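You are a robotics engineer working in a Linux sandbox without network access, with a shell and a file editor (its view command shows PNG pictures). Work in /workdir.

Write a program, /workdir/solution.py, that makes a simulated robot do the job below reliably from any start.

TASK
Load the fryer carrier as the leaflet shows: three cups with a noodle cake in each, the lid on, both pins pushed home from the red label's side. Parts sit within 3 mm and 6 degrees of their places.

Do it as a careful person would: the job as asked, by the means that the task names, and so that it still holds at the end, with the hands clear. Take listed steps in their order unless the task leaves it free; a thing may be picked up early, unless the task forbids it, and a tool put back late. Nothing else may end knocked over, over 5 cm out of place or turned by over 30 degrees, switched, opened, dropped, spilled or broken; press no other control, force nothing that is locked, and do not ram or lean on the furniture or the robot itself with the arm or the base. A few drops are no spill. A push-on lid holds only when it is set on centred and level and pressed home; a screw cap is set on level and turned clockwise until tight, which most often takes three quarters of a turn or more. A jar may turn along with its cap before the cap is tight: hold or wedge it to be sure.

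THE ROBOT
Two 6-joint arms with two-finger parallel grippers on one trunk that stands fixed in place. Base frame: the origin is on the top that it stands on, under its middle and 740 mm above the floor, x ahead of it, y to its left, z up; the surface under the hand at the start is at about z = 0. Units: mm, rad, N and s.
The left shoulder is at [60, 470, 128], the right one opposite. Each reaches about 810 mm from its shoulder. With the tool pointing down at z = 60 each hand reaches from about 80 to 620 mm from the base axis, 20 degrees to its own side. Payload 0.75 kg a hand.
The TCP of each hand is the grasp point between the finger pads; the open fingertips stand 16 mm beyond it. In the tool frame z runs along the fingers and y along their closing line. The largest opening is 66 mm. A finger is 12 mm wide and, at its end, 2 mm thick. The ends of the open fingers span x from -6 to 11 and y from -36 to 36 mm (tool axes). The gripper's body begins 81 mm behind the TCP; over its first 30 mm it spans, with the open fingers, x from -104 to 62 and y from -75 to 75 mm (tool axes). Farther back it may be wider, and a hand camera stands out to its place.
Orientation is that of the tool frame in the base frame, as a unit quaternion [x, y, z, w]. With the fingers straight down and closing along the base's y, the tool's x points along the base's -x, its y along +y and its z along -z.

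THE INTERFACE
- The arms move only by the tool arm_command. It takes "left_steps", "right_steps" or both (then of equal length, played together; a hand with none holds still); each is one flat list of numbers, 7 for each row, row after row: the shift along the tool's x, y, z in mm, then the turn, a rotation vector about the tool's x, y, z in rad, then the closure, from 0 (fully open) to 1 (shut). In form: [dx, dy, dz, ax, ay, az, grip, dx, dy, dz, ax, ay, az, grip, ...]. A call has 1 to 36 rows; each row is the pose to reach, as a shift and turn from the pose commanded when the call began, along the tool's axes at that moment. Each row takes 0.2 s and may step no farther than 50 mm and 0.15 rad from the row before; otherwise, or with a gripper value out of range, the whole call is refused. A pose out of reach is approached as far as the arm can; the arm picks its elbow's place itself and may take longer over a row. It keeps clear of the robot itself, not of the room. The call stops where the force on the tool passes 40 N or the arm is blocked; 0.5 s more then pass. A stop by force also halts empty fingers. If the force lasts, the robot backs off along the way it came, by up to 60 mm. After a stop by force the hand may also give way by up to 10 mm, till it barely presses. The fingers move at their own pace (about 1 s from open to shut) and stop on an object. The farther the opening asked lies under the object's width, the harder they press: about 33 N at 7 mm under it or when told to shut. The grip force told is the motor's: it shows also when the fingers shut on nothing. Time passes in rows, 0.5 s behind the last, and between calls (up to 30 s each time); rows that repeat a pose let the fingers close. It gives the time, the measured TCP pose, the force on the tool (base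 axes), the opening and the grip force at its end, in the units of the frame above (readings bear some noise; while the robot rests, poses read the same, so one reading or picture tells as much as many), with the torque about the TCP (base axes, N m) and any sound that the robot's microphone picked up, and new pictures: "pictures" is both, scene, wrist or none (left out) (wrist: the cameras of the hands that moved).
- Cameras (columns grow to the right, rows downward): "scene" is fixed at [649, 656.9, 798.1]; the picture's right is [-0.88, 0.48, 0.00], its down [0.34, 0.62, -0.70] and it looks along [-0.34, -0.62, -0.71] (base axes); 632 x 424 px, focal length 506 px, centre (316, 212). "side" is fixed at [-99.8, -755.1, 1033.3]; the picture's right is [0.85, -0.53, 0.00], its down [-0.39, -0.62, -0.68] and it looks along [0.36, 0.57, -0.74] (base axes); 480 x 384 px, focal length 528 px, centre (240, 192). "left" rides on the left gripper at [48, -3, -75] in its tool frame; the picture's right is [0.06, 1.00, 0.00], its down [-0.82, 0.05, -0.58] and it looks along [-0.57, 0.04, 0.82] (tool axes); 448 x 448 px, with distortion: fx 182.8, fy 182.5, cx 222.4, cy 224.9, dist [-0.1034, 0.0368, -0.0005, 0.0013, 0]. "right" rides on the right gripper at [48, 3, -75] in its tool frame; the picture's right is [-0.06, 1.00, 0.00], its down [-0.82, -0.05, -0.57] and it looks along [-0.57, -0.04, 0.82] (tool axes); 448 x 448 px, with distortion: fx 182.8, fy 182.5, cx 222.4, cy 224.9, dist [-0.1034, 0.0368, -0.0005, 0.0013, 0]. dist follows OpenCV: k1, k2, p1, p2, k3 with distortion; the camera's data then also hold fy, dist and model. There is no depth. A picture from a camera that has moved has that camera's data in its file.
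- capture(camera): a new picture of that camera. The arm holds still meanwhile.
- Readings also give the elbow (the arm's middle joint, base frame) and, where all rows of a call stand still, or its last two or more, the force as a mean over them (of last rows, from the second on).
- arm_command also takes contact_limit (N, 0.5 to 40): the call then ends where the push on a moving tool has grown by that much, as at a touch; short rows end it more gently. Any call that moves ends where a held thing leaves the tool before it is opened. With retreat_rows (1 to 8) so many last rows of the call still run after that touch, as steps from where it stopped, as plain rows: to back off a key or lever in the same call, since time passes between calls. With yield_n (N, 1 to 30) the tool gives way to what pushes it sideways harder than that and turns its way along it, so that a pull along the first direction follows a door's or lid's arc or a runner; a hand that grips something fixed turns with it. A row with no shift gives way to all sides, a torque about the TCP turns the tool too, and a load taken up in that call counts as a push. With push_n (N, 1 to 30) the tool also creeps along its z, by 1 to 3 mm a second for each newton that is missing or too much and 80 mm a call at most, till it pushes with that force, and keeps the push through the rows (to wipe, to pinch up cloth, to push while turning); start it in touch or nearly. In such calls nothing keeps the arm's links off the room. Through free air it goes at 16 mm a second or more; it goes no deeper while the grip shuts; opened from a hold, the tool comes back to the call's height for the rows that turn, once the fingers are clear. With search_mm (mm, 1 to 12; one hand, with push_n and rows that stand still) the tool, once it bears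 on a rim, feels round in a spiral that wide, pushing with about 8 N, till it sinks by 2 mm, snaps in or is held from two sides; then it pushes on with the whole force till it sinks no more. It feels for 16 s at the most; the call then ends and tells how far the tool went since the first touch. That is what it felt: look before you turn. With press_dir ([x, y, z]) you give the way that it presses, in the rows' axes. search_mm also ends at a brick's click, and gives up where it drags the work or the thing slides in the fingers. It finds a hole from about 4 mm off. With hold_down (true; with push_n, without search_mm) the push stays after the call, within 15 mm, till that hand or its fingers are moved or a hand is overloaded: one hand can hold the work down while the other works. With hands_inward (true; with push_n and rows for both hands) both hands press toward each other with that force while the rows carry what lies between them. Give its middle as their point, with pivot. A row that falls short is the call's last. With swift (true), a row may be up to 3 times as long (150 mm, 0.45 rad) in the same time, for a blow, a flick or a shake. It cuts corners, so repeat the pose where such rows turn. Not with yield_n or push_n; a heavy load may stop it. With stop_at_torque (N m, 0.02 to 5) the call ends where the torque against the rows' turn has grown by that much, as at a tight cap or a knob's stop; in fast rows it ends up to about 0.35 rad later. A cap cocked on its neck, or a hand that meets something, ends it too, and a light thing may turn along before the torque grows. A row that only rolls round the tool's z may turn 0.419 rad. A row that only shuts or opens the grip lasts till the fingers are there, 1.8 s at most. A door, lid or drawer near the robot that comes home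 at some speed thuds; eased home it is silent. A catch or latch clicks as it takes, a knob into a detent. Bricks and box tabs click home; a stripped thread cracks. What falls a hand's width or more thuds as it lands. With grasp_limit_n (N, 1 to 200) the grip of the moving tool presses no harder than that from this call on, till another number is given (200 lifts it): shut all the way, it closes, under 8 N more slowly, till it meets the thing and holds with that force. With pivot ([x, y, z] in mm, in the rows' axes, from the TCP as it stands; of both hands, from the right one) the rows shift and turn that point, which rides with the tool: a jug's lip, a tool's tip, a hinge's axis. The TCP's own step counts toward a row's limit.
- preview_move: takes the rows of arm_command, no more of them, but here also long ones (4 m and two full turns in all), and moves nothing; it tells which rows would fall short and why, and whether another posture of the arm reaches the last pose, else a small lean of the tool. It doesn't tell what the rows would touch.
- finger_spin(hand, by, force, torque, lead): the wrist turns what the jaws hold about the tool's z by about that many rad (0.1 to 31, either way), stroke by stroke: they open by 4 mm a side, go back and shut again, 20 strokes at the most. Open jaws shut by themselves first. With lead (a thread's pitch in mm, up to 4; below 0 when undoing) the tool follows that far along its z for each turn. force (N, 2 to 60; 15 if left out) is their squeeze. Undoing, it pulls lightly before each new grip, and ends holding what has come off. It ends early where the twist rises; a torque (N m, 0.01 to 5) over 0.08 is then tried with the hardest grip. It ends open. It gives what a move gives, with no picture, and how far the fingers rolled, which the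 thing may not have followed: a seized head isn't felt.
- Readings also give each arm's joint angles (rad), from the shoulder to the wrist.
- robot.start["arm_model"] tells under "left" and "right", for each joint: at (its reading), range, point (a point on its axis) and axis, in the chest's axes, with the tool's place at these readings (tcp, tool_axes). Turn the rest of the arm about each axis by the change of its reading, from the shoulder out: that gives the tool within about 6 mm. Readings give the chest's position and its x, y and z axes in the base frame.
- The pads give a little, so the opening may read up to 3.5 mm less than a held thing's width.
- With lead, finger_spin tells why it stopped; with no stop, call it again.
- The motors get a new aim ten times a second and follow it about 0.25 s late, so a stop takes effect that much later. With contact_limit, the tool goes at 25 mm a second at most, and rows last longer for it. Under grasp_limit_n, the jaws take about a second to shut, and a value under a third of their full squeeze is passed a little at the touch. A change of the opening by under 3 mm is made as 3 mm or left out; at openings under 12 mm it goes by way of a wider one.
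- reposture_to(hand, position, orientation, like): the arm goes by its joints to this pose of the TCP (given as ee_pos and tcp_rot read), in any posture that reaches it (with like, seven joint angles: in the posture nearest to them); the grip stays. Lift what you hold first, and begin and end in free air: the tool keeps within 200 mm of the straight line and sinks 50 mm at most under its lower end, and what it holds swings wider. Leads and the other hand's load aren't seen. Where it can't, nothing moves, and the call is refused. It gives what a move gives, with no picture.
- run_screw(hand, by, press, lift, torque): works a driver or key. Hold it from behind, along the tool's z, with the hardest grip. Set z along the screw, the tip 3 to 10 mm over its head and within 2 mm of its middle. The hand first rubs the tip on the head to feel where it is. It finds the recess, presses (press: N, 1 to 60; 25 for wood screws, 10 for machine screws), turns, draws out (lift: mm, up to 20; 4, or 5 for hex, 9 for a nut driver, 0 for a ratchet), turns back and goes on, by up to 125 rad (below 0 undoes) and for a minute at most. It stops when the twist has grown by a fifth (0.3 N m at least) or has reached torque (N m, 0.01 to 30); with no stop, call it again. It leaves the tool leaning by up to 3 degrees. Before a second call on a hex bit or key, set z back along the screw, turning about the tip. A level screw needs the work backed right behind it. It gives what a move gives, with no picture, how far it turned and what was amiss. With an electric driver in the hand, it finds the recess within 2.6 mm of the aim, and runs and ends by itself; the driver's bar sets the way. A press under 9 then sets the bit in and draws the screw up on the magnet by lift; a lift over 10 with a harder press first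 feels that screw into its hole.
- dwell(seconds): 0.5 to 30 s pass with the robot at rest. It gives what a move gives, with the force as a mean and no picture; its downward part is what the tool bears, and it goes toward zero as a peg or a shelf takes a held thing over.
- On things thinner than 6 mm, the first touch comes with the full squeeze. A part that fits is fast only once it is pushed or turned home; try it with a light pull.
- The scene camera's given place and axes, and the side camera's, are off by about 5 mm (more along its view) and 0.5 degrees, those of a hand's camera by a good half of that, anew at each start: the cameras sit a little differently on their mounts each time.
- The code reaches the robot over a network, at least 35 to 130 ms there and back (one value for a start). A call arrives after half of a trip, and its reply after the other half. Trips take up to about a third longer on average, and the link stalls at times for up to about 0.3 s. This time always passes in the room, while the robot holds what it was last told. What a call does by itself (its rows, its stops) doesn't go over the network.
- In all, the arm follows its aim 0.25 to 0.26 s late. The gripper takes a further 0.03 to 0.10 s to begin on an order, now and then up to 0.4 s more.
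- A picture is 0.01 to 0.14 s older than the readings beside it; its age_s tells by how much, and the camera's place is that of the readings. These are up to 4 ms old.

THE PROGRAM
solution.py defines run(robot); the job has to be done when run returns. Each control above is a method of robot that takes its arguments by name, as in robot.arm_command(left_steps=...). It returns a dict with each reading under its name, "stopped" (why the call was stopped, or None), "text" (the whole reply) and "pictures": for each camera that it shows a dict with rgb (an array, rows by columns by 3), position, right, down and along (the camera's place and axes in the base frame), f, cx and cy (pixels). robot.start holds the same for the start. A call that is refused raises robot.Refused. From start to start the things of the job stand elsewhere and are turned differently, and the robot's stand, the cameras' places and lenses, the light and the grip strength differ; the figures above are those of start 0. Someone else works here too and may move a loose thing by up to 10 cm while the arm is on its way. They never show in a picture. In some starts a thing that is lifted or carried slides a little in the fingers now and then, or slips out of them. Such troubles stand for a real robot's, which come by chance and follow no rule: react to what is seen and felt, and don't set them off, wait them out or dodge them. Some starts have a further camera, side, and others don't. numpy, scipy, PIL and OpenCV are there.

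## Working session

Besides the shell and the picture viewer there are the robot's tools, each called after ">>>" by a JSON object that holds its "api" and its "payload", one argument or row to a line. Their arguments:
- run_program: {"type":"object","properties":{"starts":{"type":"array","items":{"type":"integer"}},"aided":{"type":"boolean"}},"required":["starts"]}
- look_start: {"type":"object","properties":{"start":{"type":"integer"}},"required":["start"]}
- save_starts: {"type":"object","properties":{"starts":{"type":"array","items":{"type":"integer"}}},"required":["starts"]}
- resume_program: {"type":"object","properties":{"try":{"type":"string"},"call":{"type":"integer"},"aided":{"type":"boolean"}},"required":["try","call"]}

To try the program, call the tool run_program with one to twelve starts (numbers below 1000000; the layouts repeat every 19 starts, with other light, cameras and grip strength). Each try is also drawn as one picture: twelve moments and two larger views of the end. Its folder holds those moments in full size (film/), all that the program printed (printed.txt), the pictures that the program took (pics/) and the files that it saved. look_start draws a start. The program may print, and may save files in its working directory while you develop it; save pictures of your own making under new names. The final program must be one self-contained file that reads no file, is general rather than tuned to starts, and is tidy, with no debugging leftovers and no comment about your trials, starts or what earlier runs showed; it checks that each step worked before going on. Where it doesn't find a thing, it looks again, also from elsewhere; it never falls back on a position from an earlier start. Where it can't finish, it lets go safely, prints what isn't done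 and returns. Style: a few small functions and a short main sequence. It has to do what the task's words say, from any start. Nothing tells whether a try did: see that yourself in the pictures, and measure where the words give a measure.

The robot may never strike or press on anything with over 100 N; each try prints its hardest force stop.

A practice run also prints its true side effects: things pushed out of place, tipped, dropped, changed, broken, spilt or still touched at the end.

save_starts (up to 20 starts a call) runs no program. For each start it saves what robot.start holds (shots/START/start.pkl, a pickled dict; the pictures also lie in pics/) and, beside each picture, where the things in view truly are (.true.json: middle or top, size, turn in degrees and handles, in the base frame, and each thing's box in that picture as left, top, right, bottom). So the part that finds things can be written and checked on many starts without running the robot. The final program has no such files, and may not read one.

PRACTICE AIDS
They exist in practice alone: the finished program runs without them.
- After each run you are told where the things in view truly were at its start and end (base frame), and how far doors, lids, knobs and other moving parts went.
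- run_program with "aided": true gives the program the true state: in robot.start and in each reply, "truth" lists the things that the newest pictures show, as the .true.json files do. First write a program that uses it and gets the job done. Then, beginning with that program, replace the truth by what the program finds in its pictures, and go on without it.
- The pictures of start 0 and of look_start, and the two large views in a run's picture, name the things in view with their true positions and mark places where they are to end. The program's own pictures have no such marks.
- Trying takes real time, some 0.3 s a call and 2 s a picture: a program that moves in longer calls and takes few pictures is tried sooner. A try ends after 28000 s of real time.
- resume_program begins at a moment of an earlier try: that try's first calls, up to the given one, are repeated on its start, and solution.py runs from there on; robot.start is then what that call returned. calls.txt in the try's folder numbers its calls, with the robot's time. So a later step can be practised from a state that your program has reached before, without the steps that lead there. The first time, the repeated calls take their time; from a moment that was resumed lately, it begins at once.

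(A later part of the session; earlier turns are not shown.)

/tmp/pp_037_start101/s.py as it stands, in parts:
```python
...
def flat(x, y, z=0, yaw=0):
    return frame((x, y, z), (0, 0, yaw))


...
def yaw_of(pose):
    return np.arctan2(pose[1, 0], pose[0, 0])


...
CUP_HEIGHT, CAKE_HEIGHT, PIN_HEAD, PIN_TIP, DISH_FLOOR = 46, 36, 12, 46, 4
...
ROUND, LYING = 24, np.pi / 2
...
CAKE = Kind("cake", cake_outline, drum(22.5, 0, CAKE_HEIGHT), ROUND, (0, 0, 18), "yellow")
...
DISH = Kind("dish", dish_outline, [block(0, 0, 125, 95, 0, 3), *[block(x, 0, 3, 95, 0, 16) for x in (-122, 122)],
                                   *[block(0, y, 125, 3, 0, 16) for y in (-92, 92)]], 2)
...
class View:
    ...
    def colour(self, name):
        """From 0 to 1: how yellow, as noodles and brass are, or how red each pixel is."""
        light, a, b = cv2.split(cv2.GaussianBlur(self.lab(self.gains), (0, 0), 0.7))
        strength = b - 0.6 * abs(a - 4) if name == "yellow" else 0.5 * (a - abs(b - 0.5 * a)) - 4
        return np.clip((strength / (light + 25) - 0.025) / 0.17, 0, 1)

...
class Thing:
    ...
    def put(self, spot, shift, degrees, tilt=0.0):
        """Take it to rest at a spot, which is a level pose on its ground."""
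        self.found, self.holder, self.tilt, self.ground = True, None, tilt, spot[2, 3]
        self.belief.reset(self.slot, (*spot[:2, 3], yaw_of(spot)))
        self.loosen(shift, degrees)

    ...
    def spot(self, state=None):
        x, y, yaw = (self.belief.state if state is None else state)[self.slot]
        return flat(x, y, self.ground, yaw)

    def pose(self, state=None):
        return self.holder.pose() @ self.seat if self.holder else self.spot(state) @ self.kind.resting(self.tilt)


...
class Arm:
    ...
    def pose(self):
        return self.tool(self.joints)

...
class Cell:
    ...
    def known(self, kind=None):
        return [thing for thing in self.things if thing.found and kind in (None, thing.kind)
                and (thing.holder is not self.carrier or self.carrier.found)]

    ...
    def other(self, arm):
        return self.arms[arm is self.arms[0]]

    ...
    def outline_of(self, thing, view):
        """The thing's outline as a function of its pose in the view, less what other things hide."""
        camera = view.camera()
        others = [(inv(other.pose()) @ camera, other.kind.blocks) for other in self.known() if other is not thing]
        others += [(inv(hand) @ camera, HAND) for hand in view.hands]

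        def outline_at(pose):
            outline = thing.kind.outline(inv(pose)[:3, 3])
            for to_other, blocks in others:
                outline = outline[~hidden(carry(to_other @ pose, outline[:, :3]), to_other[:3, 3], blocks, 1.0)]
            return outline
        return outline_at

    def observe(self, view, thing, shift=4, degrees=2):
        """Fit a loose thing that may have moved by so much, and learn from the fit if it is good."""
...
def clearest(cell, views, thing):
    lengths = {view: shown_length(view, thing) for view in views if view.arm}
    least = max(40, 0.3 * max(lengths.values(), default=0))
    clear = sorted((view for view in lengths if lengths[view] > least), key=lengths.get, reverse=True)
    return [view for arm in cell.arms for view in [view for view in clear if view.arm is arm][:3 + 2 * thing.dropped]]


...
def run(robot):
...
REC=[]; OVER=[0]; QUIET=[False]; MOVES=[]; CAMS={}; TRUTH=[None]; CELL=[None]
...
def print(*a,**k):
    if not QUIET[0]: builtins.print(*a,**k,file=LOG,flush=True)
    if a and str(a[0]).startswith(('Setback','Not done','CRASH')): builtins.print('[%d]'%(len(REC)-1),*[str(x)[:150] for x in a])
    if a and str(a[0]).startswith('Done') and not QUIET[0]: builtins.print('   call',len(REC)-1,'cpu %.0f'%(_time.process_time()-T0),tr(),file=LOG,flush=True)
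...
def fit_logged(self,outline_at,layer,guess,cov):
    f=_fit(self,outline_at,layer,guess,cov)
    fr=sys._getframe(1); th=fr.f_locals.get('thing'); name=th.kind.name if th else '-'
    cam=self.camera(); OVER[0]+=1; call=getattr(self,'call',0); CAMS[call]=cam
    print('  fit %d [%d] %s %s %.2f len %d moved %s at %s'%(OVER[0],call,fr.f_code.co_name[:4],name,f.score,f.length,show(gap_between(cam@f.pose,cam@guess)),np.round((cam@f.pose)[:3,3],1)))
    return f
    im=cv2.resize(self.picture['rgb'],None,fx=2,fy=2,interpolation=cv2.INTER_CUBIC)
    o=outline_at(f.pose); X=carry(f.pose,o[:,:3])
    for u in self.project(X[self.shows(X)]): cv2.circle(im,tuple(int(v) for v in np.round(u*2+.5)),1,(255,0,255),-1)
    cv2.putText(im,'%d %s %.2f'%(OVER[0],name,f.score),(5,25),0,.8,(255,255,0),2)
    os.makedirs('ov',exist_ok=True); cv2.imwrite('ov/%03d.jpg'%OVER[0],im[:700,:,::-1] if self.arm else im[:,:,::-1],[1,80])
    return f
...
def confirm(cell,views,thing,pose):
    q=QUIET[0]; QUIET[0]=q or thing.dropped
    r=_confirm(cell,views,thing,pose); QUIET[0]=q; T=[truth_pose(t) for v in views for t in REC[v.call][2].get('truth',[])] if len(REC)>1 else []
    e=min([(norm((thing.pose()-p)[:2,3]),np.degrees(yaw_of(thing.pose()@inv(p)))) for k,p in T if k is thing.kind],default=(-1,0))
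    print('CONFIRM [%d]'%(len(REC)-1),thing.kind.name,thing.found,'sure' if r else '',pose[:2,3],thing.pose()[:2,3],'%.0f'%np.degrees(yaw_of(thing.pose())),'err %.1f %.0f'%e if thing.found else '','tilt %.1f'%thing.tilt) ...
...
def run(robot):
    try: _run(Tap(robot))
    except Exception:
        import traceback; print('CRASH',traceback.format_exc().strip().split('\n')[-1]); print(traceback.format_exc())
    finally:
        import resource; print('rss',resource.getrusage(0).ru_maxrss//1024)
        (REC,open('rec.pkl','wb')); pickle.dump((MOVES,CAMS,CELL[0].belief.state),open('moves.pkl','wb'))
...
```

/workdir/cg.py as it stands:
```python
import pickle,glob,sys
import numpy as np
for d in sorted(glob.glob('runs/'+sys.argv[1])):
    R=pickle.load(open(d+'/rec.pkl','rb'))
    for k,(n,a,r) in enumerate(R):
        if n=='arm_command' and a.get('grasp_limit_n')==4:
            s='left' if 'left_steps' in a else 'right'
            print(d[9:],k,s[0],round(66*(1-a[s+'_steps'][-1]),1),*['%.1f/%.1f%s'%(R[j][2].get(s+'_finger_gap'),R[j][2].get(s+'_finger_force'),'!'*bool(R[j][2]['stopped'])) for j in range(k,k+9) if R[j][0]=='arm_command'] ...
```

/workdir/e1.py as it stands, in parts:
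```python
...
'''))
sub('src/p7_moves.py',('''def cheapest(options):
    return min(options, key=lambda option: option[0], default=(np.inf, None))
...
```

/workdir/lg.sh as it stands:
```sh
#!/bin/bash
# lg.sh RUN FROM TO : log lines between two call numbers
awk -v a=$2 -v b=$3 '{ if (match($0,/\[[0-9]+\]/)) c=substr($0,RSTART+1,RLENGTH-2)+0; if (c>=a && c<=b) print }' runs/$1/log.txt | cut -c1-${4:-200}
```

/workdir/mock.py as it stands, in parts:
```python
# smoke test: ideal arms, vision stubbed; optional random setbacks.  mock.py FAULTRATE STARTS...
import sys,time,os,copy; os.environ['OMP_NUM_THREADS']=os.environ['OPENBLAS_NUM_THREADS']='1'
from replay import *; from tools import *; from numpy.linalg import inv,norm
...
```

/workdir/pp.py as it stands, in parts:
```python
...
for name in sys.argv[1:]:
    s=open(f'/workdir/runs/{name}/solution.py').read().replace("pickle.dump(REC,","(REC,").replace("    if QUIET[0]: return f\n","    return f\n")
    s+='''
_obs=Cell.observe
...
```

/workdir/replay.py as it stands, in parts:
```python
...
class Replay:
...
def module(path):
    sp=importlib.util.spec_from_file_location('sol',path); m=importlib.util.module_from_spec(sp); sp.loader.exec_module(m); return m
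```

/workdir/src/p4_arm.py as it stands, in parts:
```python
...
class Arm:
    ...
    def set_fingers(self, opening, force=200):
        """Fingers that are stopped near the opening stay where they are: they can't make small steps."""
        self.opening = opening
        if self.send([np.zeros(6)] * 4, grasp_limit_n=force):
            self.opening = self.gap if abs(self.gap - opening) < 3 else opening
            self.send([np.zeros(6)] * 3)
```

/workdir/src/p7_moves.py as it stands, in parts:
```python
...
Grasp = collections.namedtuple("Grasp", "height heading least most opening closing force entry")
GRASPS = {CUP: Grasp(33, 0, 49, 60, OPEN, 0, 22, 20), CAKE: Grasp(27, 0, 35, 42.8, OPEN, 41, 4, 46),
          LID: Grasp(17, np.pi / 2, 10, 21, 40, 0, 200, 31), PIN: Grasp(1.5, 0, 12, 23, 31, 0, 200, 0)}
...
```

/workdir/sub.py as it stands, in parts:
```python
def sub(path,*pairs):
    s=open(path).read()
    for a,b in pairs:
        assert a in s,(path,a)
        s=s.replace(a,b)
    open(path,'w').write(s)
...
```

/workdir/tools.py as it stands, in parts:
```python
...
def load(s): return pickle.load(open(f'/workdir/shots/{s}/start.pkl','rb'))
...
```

```bash
cd /workdir && python3 - <<'E'
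from sub import *
sub('src/p4_arm.py',('''            self.opening = self.gap if abs(self.gap - opening) < 3 else opening
''',''),('''        """Fingers that are stopped near the opening stay where they are: they can't make small steps."""
''',''))
sub('src/p7_moves.py',('OPEN, 41, 4, 46)','OPEN, 41, 7.9, 46)'))
sub('cg.py',("a.get('grasp_limit_n')==4","a.get('grasp_limit_n') in (4,7.9)"))
E
cat > rq.py <<'E'
# replay a run offline up to a call with all fits logged: rq.py RUN UPTO  -> /tmp/rq_RUN
import sys,os,re; os.environ['OMP_NUM_THREADS']=os.environ['OPENBLAS_NUM_THREADS']='1'
from replay import *; from rv import rec
name=sys.argv[1]
s=open(f'/workdir/runs/{name}/solution.py').read().replace("pickle.dump(REC,","(REC,").replace("QUIET[0]=q or thing.dropped","QUIET[0]=q")
s=s.replace("    im=cv2.resize(self.picture['rgb'],","    im=cv2.resize(self.picture['rgb'] if layer=='plain' else np.uint8(self.picture['rgb']*.5+127*self.colour(layer)[...,None]*(1,1,0)),")
d='/tmp/rq_'+name; os.makedirs(d,exist_ok=True); os.chdir(d); open('s.py','w').write(s)
with contextlib.redirect_stdout(io.StringIO()): module('s.py').run(Replay(rec(name)[:int(sys.argv[2])+1]))
E
python3 rq.py 038_start118 207; grep -n "fit.*cake\|CONF" /tmp/rq_038_start118/log.txt | tail -75 | cut -c1-150
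```

```text
217:  fit 130 [183] obse cake 0.52 len 142 moved [-2.6 -5.  15.5] [0.5 0.3 4.4] at [ 370.4 -184.6   42. ]
218:  fit 131 [183] obse cake 0.66 len 140 moved [-4.5 -0.4 11.7] [2.6 4.4 7.3] at [ 375.1 -173.4   38.2]
219:CONFIRM [183] cake True  [ 364. -164.] [ 352.6 -180.1] 54 err 16.8 54 tilt 1.6
220:  fit 132 [185] obse cake 0.78 len 81 moved [ 1.5 -2.6 -5.1] [-0.1  0.1  0. ] at [ 364.6 -168.1   -1.1]
221:  fit 133 [194] obse cake 0.79 len 82 moved [-1.2 -0.  -2.8] [ 0.1 -0.1  0. ] at [ 362.5 -165.2    1.2]
222:  fit 134 [187] obse cake 0.78 len 74 moved [ 4.5 -0.7 -7.2] [-0.1  0.   0. ] at [ 368.3 -166.4   -3.2]
223:  fit 135 [192] obse cake 0.78 len 118 moved [-1.2  1.3 -1.1] [-0.  -0.3  0. ] at [ 362.5 -164.3    2.9]
224:  fit 136 [190] obse cake 0.78 len 70 moved [ 4.3  4.8 -8. ] [-0.  -0.2  0. ] at [ 367.5 -160.6   -4. ]
225:  fit 137 [185] obse cake 0.70 len 132 moved [-3.  11.6 11.7] [ 2.1 -1.5 -8.7] at [ 349.7 -168.4   38.2]
226:  fit 138 [194] obse cake 0.71 len 128 moved [ 8.6 -5.6 12.2] [ 2.5 -2.3 -3. ] at [ 360.7 -181.7   38.7]
227:  fit 139 [187] obse cake 0.72 len 125 moved [-8.9 -1.4 10.2] [-1.1  1.1  6.7] at [ 343.5 -178.8   36.7]
228:  fit 140 [192] obse cake 0.68 len 122 moved [-0.8 -7.2  7.8] [-0.3  0.3 -0.5] at [ 351.5 -185.9   34.3]
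229:  fit 141 [190] obse cake 0.78 len 91 moved [ 3.1  4.3 -9.2] [-0.8  0.7 -0.8] at [ 354.9 -174.6   17.3]
230:  fit 142 [185] obse cake 0.76 len 91 moved [ 6.  -5.7 -9.9] [-0.2  0.  11.7] at [ 367.4 -189.    16.6]
231:  fit 143 [194] obse cake 0.72 len 127 moved [ 5.5 -4.8 11.4] [-3.2 -0.1 -4.5] at [ 370.1 -188.4   37.9]
232:  fit 144 [187] obse cake 0.68 len 132 moved [-17.6   6.   21.3] [ 3.2 -0.1  0.2] at [ 346.6 -178.6   47.8]
233:  fit 145 [192] obse cake 0.78 len 95 moved [-0.8  4.  -6.5] [-0.5  0.   3. ] at [ 362.3 -179.7   20. ]
234:  fit 146 [190] obse cake 0.66 len 118 moved [-2.9 -2.7  2.3] [-0.9  0.   0.6] at [ 360.1 -186.4   28.8]
235:  fit 147 [185] obse cake 0.77 len 92 moved [ 1.  -5.7 -9.7] [-0.1 -0.1 -5.1] at [ 371.5 -187.6   16.8]
236:  fit 148 [194] obse cake 0.69 len 125 moved [ 3.1 -2.9  3.2] [-1.4 -0.5 -0.5] at [ 373.1 -184.9   29.7]
237:  fit 149 [187] obse cake 0.69 len 124 moved [-8.6  3.2  7.1] [ 1.   0.4 -1.1] at [ 362.  -180.3   33.6]
238:  fit 150 [192] obse cake 0.77 len 99 moved [-2.1  3.  -5.9] [-0.3 -0.1 -3.3] at [ 367.2 -179.5   20.6]
239:  fit 151 [190] obse cake 0.72 len 120 moved [-6.1 -6.9 11.3] [-2.1 -0.7  4. ] at [ 362.8 -189.5   37.8]
240:  fit 152 [185] obse cake 0.68 len 130 moved [-4.   3.3  4.7] [ 0.5  0.7 -7.1] at [ 373.7 -172.7   31.2]
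241:  fit 153 [194] obse cake 0.77 len 96 moved [-0.5  1.5 -8.6] [-0.3 -0.4  7.3] at [ 374.8 -173.8   17.9]
242:  fit 154 [187] obse cake 0.73 len 86 moved [  8.9  -0.3 -10.8] [-0.4 -0.6  6.5] at [ 385.9 -176.1   15.7]
243:  fit 155 [192] obse cake 0.70 len 121 moved [ 2.  -6.4  7.7] [-0.3 -0.4  3.4] at [ 379.7 -181.6   34.2]
244:  fit 156 [190] obse cake 0.72 len 124 moved [-12.8  -9.1  17.8] [0.9 1.4 0.7] at [ 365.5 -184.4   44.3]
245:  fit 157 [185] obse cake 0.70 len 131 moved [-3.9  9.4 11.9] [0.2 2.4 1.2] at [ 377.1 -157.8   38.4]
246:  fit 158 [194] obse cake 0.76 len 100 moved [-1.4 -3.  -6.9] [-0.1 -0.5 -6.4] at [ 378.5 -168.    19.6]
247:  fit 159 [187] obse cake 0.76 len 85 moved [  8.5  -2.2 -12.1] [-0.1 -0.5 -1.1] at [ 389.1 -169.3   14.4]
248:  fit 160 [192] obse cake 0.72 len 124 moved [  2.2 -13.8  17.5] [-0.3 -2.3 -1.5] at [ 382.8 -181.3   44. ]
249:  fit 161 [190] obse cake 0.68 len 120 moved [-6.4 -5.5  7.2] [-0.   0.1 -3.1] at [ 374.2 -173.5   33.7]
250:  fit 162 [185] obse cake 0.71 len 132 moved [-3.8 13.9 15. ] [ 1.4 -3.  12.3] at [ 375.7 -144.2   41.5]
251:  fit 163 [194] obse cake 0.71 len 127 moved [ 7.  -4.  10.3] [ 1.6 -2.3  4.3] at [ 385.2 -157.5   36.8]
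252:  fit 164 [187] obse cake 0.67 len 124 moved [-7.4  0.2  5.4] [-0.3  0.4  3.1] at [ 371.4 -154.1   31.9]
253:  fit 165 [192] obse cake 0.69 len 122 moved [ -0.5 -10.3  12. ] [-0.4  0.6 -0.3] at [ 377.4 -164.8   38.5]
254:  fit 166 [190] obse cake 0.76 len 82 moved [  5.9   6.6 -11.7] [ 0.2 -0.3  1.3] at [ 383.4 -148.2   14.8]
255:CONFIRM [194] cake True sure [ 363.2 -165.5] [ 363.1 -165.2] 54 err 3.1 54 tilt 0.0
256:  fit 167 [199] obse cake 0.78 len 78 moved [ 3.5 -0.9 -5.3] [-0.2  0.2  0. ] at [ 366.6 -166.1   -1.3]
257:  fit 168 [197] obse cake 0.78 len 78 moved [ 0.6 -3.4 -5.4] [-0.1  0.   0. ] at [ 363.9 -168.4   -1.4]
258:  fit 169 [202] obse cake 0.78 len 74 moved [ 3.   3.6 -7.1] [-0.  -0.1  0. ] at [ 366.2 -161.4   -3.1]
259:  fit 170 [206] obse cake 0.79 len 77 moved [-1.7  0.2 -4. ] [0.1 0.  0. ] at [ 361.3 -164.6    0. ]
260:  fit 171 [204] obse cake 0.78 len 120 moved [-0.5  0.2 -1.6] [ 0.2 -0.2  0. ] at [ 362.6 -164.8    2.4]
261:  fit 172 [199] obse cake 0.73 len 127 moved [-9.6  2.6 12.8] [-2.4  1.7 -0.4] at [ 343.1 -177.3   39.3]
262:  fit 173 [197] obse cake 0.68 len 126 moved [0.3 7.8 7.5] [ 0.8 -0.5 -2.2] at [ 351.4 -171.6   34. ]
263:  fit 174 [202] obse cake 0.78 len 95 moved [ 2.1  2.8 -8.4] [-0.7  0.5 -3.5] at [ 354.3 -175.6   18.1]
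264:  fit 175 [206] obse cake 0.71 len 127 moved [12.5 -3.  13.6] [ 1.8 -1.4  0.6] at [ 364.2 -181.5   40.1]
265:  fit 176 [204] obse cake 0.69 len 125 moved [ 0.5 -8.   8.8] [-0.7  0.5 -0.4] at [ 353.3 -186.8   35.3]
266:  fit 177 [199] obse cake 0.71 len 127 moved [-6.5  4.7 10.6] [ 3.  -0.3  7.9] at [ 354.8 -178.5   37.1]
267:  fit 178 [197] obse cake 0.77 len 89 moved [ 3.5 -7.  -9.3] [-0.2 -0.   2.7] at [ 365.1 -188.4   17.2]
268:  fit 179 [202] obse cake 0.68 len 125 moved [-3.1 -4.9  4.9] [-1.5 -0.   1. ] at [ 359.8 -186.5   31.4]
269:  fit 180 [206] obse cake 0.73 len 127 moved [11.2 -4.7 15. ] [-3.9 -0.1 -1.6] at [ 374.  -187.3   41.5]
270:  fit 181 [204] obse cake 0.77 len 101 moved [-0.2  2.7 -6. ] [-0.9 -0.   2.5] at [ 363.  -180.4   20.5]
271:  fit 182 [199] obse cake 0.70 len 124 moved [-3.5  2.   2.1] [ 1.4  0.6 -0.1] at [ 367.  -179.6   28.6]
272:  fit 183 [197] obse cake 0.76 len 89 moved [ 1.3 -6.3 -8.6] [-0.2 -0.1 -5.3] at [ 370.  -186.6   17.9]
273:  fit 184 [202] obse cake 0.72 len 126 moved [-5.7 -8.1 13. ] [-2.7 -1.1  1.8] at [ 363.2 -188.7   39.5]
274:  fit 185 [206] obse cake 0.70 len 125 moved [ 6.3 -3.4  7.4] [-1.6 -0.7 -4.8] at [ 375.7 -184.8   33.9]
275:  fit 186 [204] obse cake 0.78 len 98 moved [-1.5  3.2 -6.7] [-0.5 -0.2 -1.7] at [ 368.  -179.    19.8]
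276:  fit 187 [199] obse cake 0.76 len 86 moved [  9.2   0.8 -11.6] [-0.3 -0.4 10.8] at [ 387.  -175.    14.9]
277:  fit 188 [197] obse cake 0.69 len 125 moved [-3.3  5.6  6.4] [ 0.1  0.2 -1.6] at [ 376.1 -167.9   32.9]
278:  fit 189 [202] obse cake 0.71 len 128 moved [-9.4 -8.1 15.3] [1.1 2.  1.4] at [ 368.3 -180.7   41.8]
279:  fit 190 [206] obse cake 0.77 len 98 moved [-0.6  0.7 -7.1] [-0.5 -0.9  4. ] at [ 376.6 -172.1   19.4]
280:  fit 191 [204] obse cake 0.69 len 124 moved [ 3.  -7.1  8.1] [-0.3 -0.5  1.7] at [ 381.1 -180.2   34.6]
281:  fit 192 [199] obse cake 0.76 len 86 moved [  6.5  -3.9 -10.9] [-0.1 -0.6 -7.1] at [ 387.5 -170.9   15.6]
282:  fit 193 [197] obse cake 0.70 len 127 moved [-3.6  9.9 12.4] [ 0.2  1.4 -1.5] at [ 377.1 -158.3   38.9]
283:  fit 194 [202] obse cake 0.70 len 126 moved [-6.5 -6.8  9.3] [ 0.1  0.9 -4. ] at [ 373.1 -174.2   35.8]
284:  fit 195 [206] obse cake 0.78 len 99 moved [-0.6 -0.4 -6.7] [-0.3 -1.2 -0.5] at [ 378.2 -168.6   19.8]
285:  fit 196 [204] obse cake 0.72 len 126 moved [  3.8 -10.4  14. ] [-0.3 -1.4  1.7] at [ 383.3 -179.    40.5]
286:  fit 197 [199] obse cake 0.71 len 90 moved [ 7.5 -5.1 -9.9] [  0.3  -0.6 -13.1] at [ 387.  -163.    16.6]
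287:  fit 198 [197] obse cake 0.71 len 128 moved [-3.2 15.4 16.9] [ 1.1 -3.6  9.5] at [ 377.4 -144.7   43.4]
288:  fit 199 [202] obse cake 0.74 len 89 moved [  4.    5.5 -10.1] [ 0.3 -0.6  5.2] at [ 383.4 -152.2   16.4]
289:  fit 200 [206] obse cake 0.68 len 124 moved [ 4.4 -1.   2.6] [ 0.5 -1.2  0.7] at [ 383.7 -158.3   29.1]
290:  fit 201 [204] obse cake 0.66 len 130 moved [  0.4 -16.1  21.4] [-0.9  2.   1.4] at [ 380.6 -173.4   47.9]
291:CONFIRM [206] cake True sure [ 363.1 -165.2] [ 380.1 -168.8] 168 err 20.4 168 tilt 1.6
```

```bash
cd /workdir && grep -H "TEST DROP cake" runs/*/log.txt | cut -c1-200; grep -H "CONFIRM.*cake True.*tilt 1.6" runs/*/log.txt | cut -c1-160; python3 - <<'E'
import pickle,glob
for d in sorted(glob.glob('runs/02[0-8]*'))+sorted(glob.glob('runs/03[78]*')):
    try: R=pickle.load(open(d+'/rec.pkl','rb'))
    except Exception: continue
    ks=[k for k,(n,a,r) in enumerate(R) if r.get('pictures') for t in r.get('truth',[]) if 'noodle' in t['name'] and 60<t['tilt']<120 and t['centre'][2]<32]
    if ks: print(d,ks[0],ks[-1],len(ks))
E
```

```text
runs/028_start90/log.txt:Setback: TEST DROP cake h 124 tilt 0.8 []
runs/028_start91/log.txt:Setback: TEST DROP cake h 113 tilt 0.5 [(' cup', [302.0, -31.0, 31.0], 180)]
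runs/028_start92/log.txt:Setback: TEST DROP cake h 103 tilt 0.7 [(' cup', [-112.0, 98.0, 28.0], 90)]
runs/028_start93/log.txt:Setback: TEST DROP cake h 118 tilt 0.5 []
runs/028_start95/log.txt:Setback: TEST DROP cake h 113 tilt 0.4 []
runs/028_start96/log.txt:Setback: TEST DROP cake h 118 tilt 0.4 []
runs/037_start101/log.txt:Setback: TEST DROP cake h 131 tilt 0.6 []
runs/037_start102/log.txt:Setback: TEST DROP cake h 116 tilt 0.4 []
runs/037_start109/log.txt:Setback: TEST DROP cake h 105 tilt 0.5 []
runs/037_start110/log.txt:Setback: TEST DROP cake h 129 tilt 0.8 []
runs/037_start111/log.txt:Setback: TEST DROP cake h 133 tilt 0.3 []
runs/037_start112/log.txt:Setback: TEST DROP cake h 93 tilt 0.5 []
runs/037_start113/log.txt:Setback: TEST DROP cake h 103 tilt 0.7 []
runs/037_start97/log.txt:Setback: TEST DROP cake h 100 tilt 0.8 []
runs/028_start90/log.txt:CONFIRM [453] cake True sure [190. 150.] [183.9 133.7] 62 err 15.5 62 tilt 1.6
runs/028_start90/log.txt:CONFIRM [469] cake True sure [192.4 149.5] [184.2 133.5] 62 err 15.6 62 tilt 1.6
runs/028_start90/log.txt:CONFIRM [486] cake True sure [192.8 149.3] [184.2 133.4] 62 err 15.7 62 tilt 1.6
runs/028_start90/log.txt:CONFIRM [503] cake True sure [192.7 149.2] [184.1 133.2] 62 err 15.9 62 tilt 1.6
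runs/028_start90/log.txt:CONFIRM [519] cake True sure [192.7 149. ] [184.5 132.8] 62 err 16.2 62 tilt 1.6
runs/028_start90/log.txt:CONFIRM [535] cake True sure [193.1 148.6] [184.2 132.7] 62 err 16.4 62 tilt 1.6
runs/028_start91/log.txt:CONFIRM [365] cake True sure [  70. -120.] [  86.  -121.4] -179 err 17.0 -179 tilt 1.6
runs/028_start91/log.txt:CONFIRM [419] cake True sure [  68. -120.] [  51.2 -121.6] -1 err 17.9 -1 tilt 1.6
runs/028_start91/log.txt:CONFIRM [429] cake True sure [  69.2 -121.9] [  51.6 -123. ] 2 err 17.4 2 tilt 1.6
runs/028_start91/log.txt:CONFIRM [445] cake True  [  68. -124.] [  86.  -122.4] -179 err 17.1 -179 tilt 1.6
runs/028_start91/log.txt:CONFIRM [455] cake True sure [  68.  -122.8] [  51.8 -123.3] 1 err 17.2 1 tilt 1.6
runs/028_start91/log.txt:CONFIRM [465] cake True sure [  69.8 -122.9] [  86.9 -122.6] -179 err 17.9 -179 tilt 1.6
runs/028_start91/log.txt:CONFIRM [488] cake True sure [  69.1 -123.3] [  86.9 -123.1] 180 err 18.0 180 tilt 1.6
runs/028_start91/log.txt:CONFIRM [512] cake True sure [  68.9 -123. ] [  51.6 -118.8] -4 err 17.6 -4 tilt 1.6
runs/028_start92/log.txt:CONFIRM [308] cake True sure [ 128. -156.] [ 150.2 -152.8] 176 err 16.3 176 tilt 1.6
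runs/028_start92/log.txt:CONFIRM [356] cake True sure [310.   0.] [328.7  -3.4] -180 err 17.7 -180 tilt 1.6
runs/028_start96/log.txt:CONFIRM [358] cake True sure [220. -60.] [235.1 -58.1] -179 err 10.9 -179 tilt 1.6
runs/028_start96/log.txt:CONFIRM [374] cake True  [216. -60.] [199.7 -61.4] 2 err 25.7 2 tilt 1.6
runs/028_start96/log.txt:CONFIRM [384] cake True sure [217.7 -60.9] [234.9 -60.7] -177 err 10.6 -177 tilt 1.6
runs/028_start96/log.txt:CONFIRM [394] cake True sure [216.9 -61.6] [199.4 -62. ] 2 err 26.1 2 tilt 1.6
runs/037_start101/log.txt:CONFIRM [357] cake True sure [ 196. -108.] [ 211.1 -116.7] 144 err 12.8 144 tilt 1.6
runs/037_start97/log.txt:CONFIRM [317] cake True sure [ 208. -240.] [ 190.3 -241.5] 5 err 22.9 5 tilt 1.6
runs/038_start114/log.txt:CONFIRM [358] cake True sure [ 288. -216.] [ 298.  -233.1] 118 err 18.1 118 tilt 1.6
runs/038_start116/log.txt:CONFIRM [307] cake True  [ 136. -192.] [ 137.1 -209.6] 89 err 18.0 89 tilt 1.6
runs/038_start117/log.txt:CONFIRM [131] cake True sure [ 452. -284.] [ 437.9 -294.8] 33 err 18.6 33 tilt 1.6
runs/038_start117/log.txt:CONFIRM [131] cake True sure [ 324. -252.] [ 334.6 -269. ] 117 err 18.6 117 tilt 1.6
runs/038_start117/log.txt:CONFIRM [227] cake True sure [ 452.6 -286. ] [ 437.8 -293.5] 27 err 17.9 27 tilt 1.6
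runs/038_start118/log.txt:CONFIRM [183] cake True  [ 364. -164.] [ 352.6 -180.1] 54 err 16.8 54 tilt 1.6
runs/038_start118/log.txt:CONFIRM [206] cake True sure [ 363.1 -165.2] [ 380.1 -168.8] 168 err 20.4 168 tilt 1.6
runs/038_start118/log.txt:CONFIRM [280] cake True sure [ 360. -160.] [ 346.  -153.9] -14 err 14.8 -14 tilt 1.6
runs/038_start118/log.txt:CONFIRM [291] cake True sure [ 363.5 -158.4] [ 365.6 -176.2] 96 err 18.1 96 tilt 1.6
runs/026_start86 573 576 3
runs/028_start90 445 541 48
runs/028_start91 357 517 70
runs/028_start92 347 367 8
runs/028_start96 350 404 24
```

```bash
cd /workdir && ./lg.sh 038_start117 0 236 150 | grep "CONF\|PICK\|Setb\|Done"; ./lg.sh 038_start117 0 62 150 | grep "cake" | head -40
```

```text
CONFIRM [37] carrier True sure [351.4  10.6] [355.7  17.3] -2 err 1.8 -0 tilt 0.0
CONFIRM [37] leaflet True sure [ 696. -220.] [ 681.6 -214.2] 0 err 3.3 -1 tilt 0.0
CONFIRM [58] dish True sure [ 386.2 -304.4] [ 380.4 -305.8] 165 err 1.9 179 tilt 0.0
CONFIRM [58] lid True sure [588.3 320.3] [583.9 310.8] 132 err 0.9 0 tilt 0.0
CONFIRM [58] cake False  [ 324. -252.] [0. 0.] 0  tilt 0.0
CONFIRM [58] cake False  [ 452. -284.] [0. 0.] 0  tilt 0.0
CONFIRM [58] cake True sure [ 372. -340.] [ 370.8 -340.3] 0 err 0.7 0 tilt 0.0
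CONFIRM [58] cake False  [ 472. -300.] [0. 0.] 0  tilt 0.0
CONFIRM [58] cake False  [ 348. -268.] [0. 0.] 0  tilt 0.0
CONFIRM [58] cup True sure [256.  20.] [254.6  18.5] 0 err 0.8 0 tilt 0.0
CONFIRM [58] cup True sure [404. 256.] [404.9 256.7] 0 err 1.9 0 tilt 0.0
CONFIRM [58] cup True sure [400. 344.] [402.1 342.5] 0 err 2.1 0 tilt 0.0
CONFIRM [58] pin True sure [236. -96.] [236.9 -94.2] 61 err 1.3 0 tilt 0.0
CONFIRM [58] pin True sure [148. 240.] [152.  239.3] 111 err 1.6 2 tilt 0.0
CONFIRM [95] cake False  [ 452. -284.] [0. 0.] 0  tilt 0.0
CONFIRM [95] cake False  [ 324. -252.] [0. 0.] 0  tilt 0.0
CONFIRM [95] cake False  [ 348. -268.] [0. 0.] 0  tilt 0.0
CONFIRM [95] cake False  [ 472. -300.] [0. 0.] 0  tilt 0.0
CONFIRM [131] cake True sure [ 452. -284.] [ 437.9 -294.8] 33 err 18.6 33 tilt 1.6
CONFIRM [131] cake True sure [ 324. -252.] [ 334.6 -269. ] 117 err 18.6 117 tilt 1.6
Done: finding the parts
PICK [131] cup right cost 1.7 [255.8  19.5  43.1] pitch 0.05 [ 1.2  0.7  1.2 -0.   1.3  0.7]
Done: cup 1
PICK [162] cup left cost 2.0 [401.8 342.3  43.3] pitch 0.25 [ 0.2  0.1  2.1  0.3  0.8 -1.3]
Done: cup 2
PICK [189] cup left cost 1.2 [406.3 255.7  43.1] pitch 0.05 [ 0.6  0.3  1.8 -0.   1.   0.3]
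Done: cup 3
CONFIRM [227] cake True sure [ 452.6 -286. ] [ 437.8 -293.5] 27 err 17.9 27 tilt 1.6
PICK [227] cake right cost 5.3 [ 464.2 -280.2   36.5] pitch 0.00 [0.4 0.4 1.6 0.  1.1 0. ]
  fit 31 [11] obse cake 0.76 len 21 moved [ 15.5 -30.6 -26.9] [-0.1 -0.   0. ] at [ 339.5 -282.6  -22.9]
  fit 32 [7] obse cake 0.00 len 0 moved [0. 0. 0.] [0. 0. 0.] at [ 324. -252.    4.]
  fit 33 [30] obse cake 0.78 len 71 moved [  4.8  -1.  -15.3] [ 0.1 -0.1 -0. ] at [ 328.8 -253.   -11.3]
  fit 34 [24] obse cake 0.00 len 0 moved [0. 0. 0.] [0. 0. 0.] at [ 325.8 -251.1    4. ]
  fit 35 [20] obse cake 0.00 len 0 moved [0. 0. 0.] [ 0.  0. -0.] at [ 325.8 -251.1    4. ]
CONFIRM [58] cake False  [ 324. -252.] [0. 0.] 0  tilt 0.0
  fit 36 [11] obse cake 0.78 len 22 moved [ 18.6 -24.  -16.7] [-0.4 -0.4  0. ] at [ 470.6 -308.   -12.7]
  fit 37 [34] obse cake 0.78 len 65 moved [  8.9  18.  -32.6] [0.4 0.  0. ] at [ 460.9 -266.   -28.6]
  fit 38 [24] obse cake 0.00 len 0 moved [0. 0. 0.] [ 0.  0. -0.] at [ 454.6 -283.     4. ]
  fit 39 [30] obse cake 0.00 len 0 moved [0. 0. 0.] [ 0.  0. -0.] at [ 454.6 -283.     4. ]
CONFIRM [58] cake False  [ 452. -284.] [0. 0.] 0  tilt 0.0
  fit 40 [11] obse cake 0.78 len 13 moved [ 14.8 -38.8 -26.4] [-0.2 -0.1 -0. ] at [ 386.8 -378.8  -22.4]
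  fit 41 [30] obse cake 0.79 len 89 moved [-0.6 -1.5 -4.8] [ 0.7 -0.8  0. ] at [ 371.4 -341.5   -0.8]
  fit 42 [24] obse cake 0.78 len 56 moved [ 23.2  -4.  -28.6] [-0.2 -1.4 -0. ] at [ 393.  -343.8  -24.6]
  fit 43 [22] obse cake 0.78 len 36 moved [ 17.    0.4 -31.7] [ 0.  -0.4 -0.1] at [ 387.5 -339.6  -27.7]
CONFIRM [58] cake True sure [ 372. -340.] [ 370.8 -340.3] 0 err 0.7 0 tilt 0.0
  fit 44 [13] obse cake 0.00 len 0 moved [0. 0. 0.] [ 0. -0.  0.] at [ 472. -300.    4.]
  fit 45 [11] obse cake 0.00 len 0 moved [0. 0. 0.] [ 0.  0. -0.] at [ 472. -300.    4.]
  fit 46 [5] obse cake 0.00 len 0 moved [0. 0. 0.] [-0. -0.  0.] at [ 472. -300.    4.]
  fit 47 [34] obse cake 0.78 len 70 moved [-12.6  29.6 -25.4] [0.6 0.  0.1] at [ 459.4 -270.4  -21.4]
  fit 48 [24] obse cake 0.00 len 0 moved [0. 0. 0.] [-0. -0.  0.] at [ 454.2 -284.5    4. ]
  fit 49 [30] obse cake 0.00 len 0 moved [0. 0. 0.] [0. 0. 0.] at [ 454.2 -284.5    4. ]
CONFIRM [58] cake False  [ 472. -300.] [0. 0.] 0  tilt 0.0
  fit 50 [11] obse cake 0.00 len 0 moved [0. 0. 0.] [ 0.  0. -0.] at [ 348. -268.    4.]
  fit 51 [7] obse cake 0.00 len 0 moved [0. 0. 0.] [ 0.  0. -0.] at [ 348. -268.    4.]
  fit 52 [32] obse cake 0.00 len 0 moved [0. 0. 0.] [-0.  0.  0.] at [ 348. -268.    4.]
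  fit 53 [30] obse cake 0.78 len 70 moved [-18.6  14.8 -15.5] [-0.3 -0.7 -0. ] at [ 329.4 -253.2  -11.5]
  fit 54 [24] obse cake 0.00 len 0 moved [0. 0. 0.] [ 0.  0. -0.] at [ 326.6 -251.4    4. ]
CONFIRM [58] cake False  [ 348. -268.] [0. 0.] 0  tilt 0.0
```

```bash
cd /workdir && cat > ly.py <<'E'
# offline: upright against lying for cakes, with the dish not hiding anything
import sys,os,re; os.environ['OMP_NUM_THREADS']=os.environ['OPENBLAS_NUM_THREADS']='1'
from replay import *; from rv import rec
for arg in sys.argv[1:]:
    name,upto=arg.split(':')
    s=open(f'/workdir/runs/{name}/solution.py').read().replace("pickle.dump(REC,","(REC,").replace("    if QUIET[0]: return f\n","    return f\n")
    assert "for other in self.known() if other is not thing]" in s
    s=s.replace("for other in self.known() if other is not thing]","for other in self.known() if other is not thing and not (ND[0] and other.kind is DISH)]")
    s+='''
ND=[0]
_c2=confirm
def confirm(cell,views,thing,spot):
    global RANDOM
    if thing.kind is CAKE:
        keep=copy.deepcopy(RANDOM); before=copy.deepcopy(vars(cell.belief)); tv=dict(vars(thing)); ND[0]=1; QUIET[0]=True
        in_dish = any((abs((inv(dish.pose()) @ spot)[:2, 3]) < (122, 92)).all() for dish in cell.known(DISH))
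        sp = flat(*spot[:2, 3], DISH_FLOOR * in_dish, yaw_of(spot)); thing.put(sp,0,0); vs=clearest(cell,views,thing); o=[]
        for tilt, yaw in [(0, 0)] + [(LYING, k * np.pi / 6) for k in range(6)]*thing.dropped:
            thing.put(sp @ flat(0, 0, 0, yaw), 8 + thing.kind.radius / 20, 12 if tilt else 5, tilt)
            fits = [cell.observe(view, thing, 2, 1) for view in vs]; L=sum(f.length for f in fits)+1e-9; E=sum(f.score*f.length for f in fits)
            o.append('%.3f*%d=%.0f'%(E/L,L,E-.55*L)); vars(cell.belief).update(copy.deepcopy(before))
        T=min([t for v in views for t in REC[v.call][2].get('truth',[]) if 'noodle' in t['name']],key=lambda t:norm(t['centre'][:2]-spot[:2,3]))
        QUIET[0]=False; print('LY',len(REC)-1,len(vs),'true tilt',T['tilt'],'off %d'%norm(T['centre'][:2]-spot[:2,3]),*o)
        RANDOM=keep; vars(thing).update(tv); ND[0]=0
    return _c2(cell,views,thing,spot)
'''
    d='/tmp/ly_'+name; os.makedirs(d,exist_ok=True); os.chdir(d); open('s.py','w').write(s)
    with contextlib.redirect_stdout(io.StringIO()): module('s.py').run(Replay(rec(name)[:int(upto)+1]))
E
(timeout 570 python3 ly.py 038_start118:292 028_start90:470 028_start96:385 & timeout 570 python3 ly.py 038_start117:228 028_start91:430 038_start116:330; wait); grep "^LY" /tmp/ly_*/log.txt | sed 's/.tmp.ly_//;s/.log.txt:LY//'
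```

```text
028_start90 59 6 true tilt 0 off 4 0.782*510=118
028_start90 59 5 true tilt 0 off 5 0.782*402=93
028_start90 59 6 true tilt 0 off 6 0.777*577=131
028_start90 358 7 true tilt 0 off 4 0.781*547=127 0.681*577=75 0.675*566=71 0.698*552=82 0.695*578=84 0.677*563=72 0.679*575=74
028_start90 368 5 true tilt 0 off 4 0.783*686=160 0.646*712=69 0.647*711=69 0.718*705=119 0.718*706=119 0.652*708=72 0.660*713=78
028_start90 412 1 true tilt 0 off 3 0.758*166=35 0.637*175=15 0.647*173=17 0.635*160=14 0.627*163=13 0.635*179=15 0.542*186=-2
028_start90 422 5 true tilt 0 off 4 0.773*664=148 0.646*698=67 0.673*692=86 0.670*671=81 0.620*672=47 0.643*703=66 0.615*717=47
028_start90 453 5 true tilt 90 off 4 0.642*614=56 0.782*658=153 0.781*657=152 0.595*655=30 0.649*592=59 0.569*646=12 0.779*657=151
028_start90 469 5 true tilt 90 off 6 0.657*608=65 0.782*661=154 0.782*660=153 0.590*657=27 0.648*595=58 0.557*645=5 0.779*660=151
028_start91 60 6 true tilt 0 off 1 0.781*456=106
028_start91 60 5 true tilt 0 off 5 0.780*330=76
028_start91 60 5 true tilt 0 off 4 0.783*360=84
028_start91 60 6 true tilt 0 off 26 0.783*415=97
028_start91 318 6 true tilt 0 off 4 0.778*476=109 0.698*488=72 0.644*495=47 0.680*493=64 0.690*501=70 0.673*493=61 0.676*499=63
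028_start91 328 5 true tilt 0 off 2 0.765*687=148 0.666*715=83 0.686*709=96 0.670*700=84 0.638*706=63 0.609*709=42 0.611*726=44
028_start91 365 5 true tilt 90 off 2 0.701*683=103 0.774*725=163 0.774*723=162 0.674*706=88 0.696*692=101 0.590*716=28 0.770*742=163
028_start91 419 6 true tilt 90 off 3 0.712*460=75 0.783*483=113 0.775*484=109 0.677*473=60 0.738*476=90 0.715*477=79 0.652*473=48
028_start91 429 5 true tilt 90 off 1 0.709*674=107 0.775*713=161 0.774*714=160 0.697*680=100 0.701*681=103 0.594*704=31 0.767*723=157
028_start96 60 5 true tilt 0 off 8 0.773*516=115
028_start96 60 4 true tilt 0 off 9 0.781*435=101
028_start96 60 6 true tilt 0 off 12 0.783*467=109
028_start96 287 6 true tilt 0 off 9 0.776*611=138 0.676*636=80 0.656*631=67 0.633*629=52 0.692*628=89 0.641*646=59 0.665*631=73
028_start96 297 5 true tilt 0 off 7 0.779*677=155 0.661*705=78 0.661*695=77 0.676*687=87 0.675*700=88 0.642*706=65 0.592*723=31
028_start96 323 5 true tilt 0 off 9 0.779*674=154 0.668*701=83 0.657*691=74 0.675*681=85 0.677*696=88 0.645*705=67 0.654*721=75
038_start116 59 6 true tilt 0 off 2 0.778*526=120
038_start116 59 5 true tilt 0 off 2 0.786*367=87
038_start116 59 6 true tilt 0 off 4 0.780*548=126
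038_start116 219 7 true tilt 0 off 4 0.748*549=109 0.665*592=68 0.677*580=74 0.704*538=83 0.704*536=83 0.675*565=70 0.671*571=69
038_start116 231 5 true tilt 0 off 4 0.769*619=135 0.705*643=100 0.711*648=104 0.682*660=87 0.686*645=88 0.681*646=84 0.693*646=92
038_start116 288 2 true tilt 0 off 4 0.778*202=46
038_start116 307 1 true tilt 0 off 5 0.784*117=27 0.656*126=13 0.667*123=15 0.705*121=19 0.707*120=19 0.684*121=16 0.684*123=17
038_start116 318 5 true tilt 0 off 3 0.783*612=143 0.703*636=97 0.704*635=98 0.721*630=108 0.709*634=101 0.712*633=103 0.705*636=99
038_start116 329 5 true tilt 0 off 3 0.783*613=143 0.713*636=104 0.718*632=106 0.720*633=108 0.713*632=103 0.710*635=102 0.702*640=97
038_start117 58 5 true tilt 0 off 3 0.774*365=82
038_start117 58 4 true tilt 0 off 1 0.759*379=79
038_start117 58 4 true tilt 0 off 1 0.778*381=87
038_start117 58 6 true tilt 0 off 24 0.762*465=99
038_start117 58 5 true tilt 0 off 26 0.750*415=83
038_start117 95 6 true tilt 0 off 1 0.770*490=108
038_start117 95 5 true tilt 0 off 3 0.780*327=75
038_start117 95 5 true tilt 0 off 26 0.779*379=87
038_start117 95 5 true tilt 0 off 24 0.775*432=98
038_start117 131 8 true tilt 0 off 1 0.770*600=132 0.696*624=91 0.675*636=80 0.687*620=85 0.666*633=73 0.646*630=60 0.675*621=77
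038_start117 131 6 true tilt 0 off 3 0.769*439=96 0.669*469=56 0.647*457=45 0.636*444=38 0.654*457=48 0.661*468=52 0.667*465=55
038_start117 227 5 true tilt 0 off 2 0.767*589=128 0.715*615=102 0.709*614=98 0.705*587=91 0.690*612=86 0.701*614=93 0.679*598=77
038_start118 60 4 true tilt 0 off 1 0.779*402=92
038_start118 60 5 true tilt 0 off 2 0.781*455=105
038_start118 60 5 true tilt 0 off 5 0.783*342=80
038_start118 183 1 true tilt 0 off 4 0.778*131=30 0.692*137=20 0.721*134=23 0.727*134=24 0.658*137=15 0.516*142=-5 0.665*141=16
038_start118 194 5 true tilt 0 off 3 0.783*602=140 0.716*625=104 0.709*626=100 0.722*616=106 0.709*624=100 0.720*621=106 0.705*624=97
038_start118 206 5 true tilt 0 off 3 0.783*605=141 0.715*629=104 0.722*625=107 0.721*621=107 0.717*625=104 0.728*625=111 0.690*631=89
038_start118 239 4 true tilt 0 off 202 0.000*491=-270 0.000*482=-265 0.000*485=-267 0.000*485=-267 0.111*719=-316 0.000*482=-265 0.000*480=-264
038_start118 280 8 true tilt 0 off 1 0.777*658=149 0.707*682=107 0.689*680=94 0.707*677=106 0.704*678=105 0.657*688=74 0.693*683=97
038_start118 291 5 true tilt 0 off 3 0.775*597=135 0.719*615=104 0.695*623=90 0.721*619=106 0.702*629=96 0.729*619=111 0.713*616=101
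```

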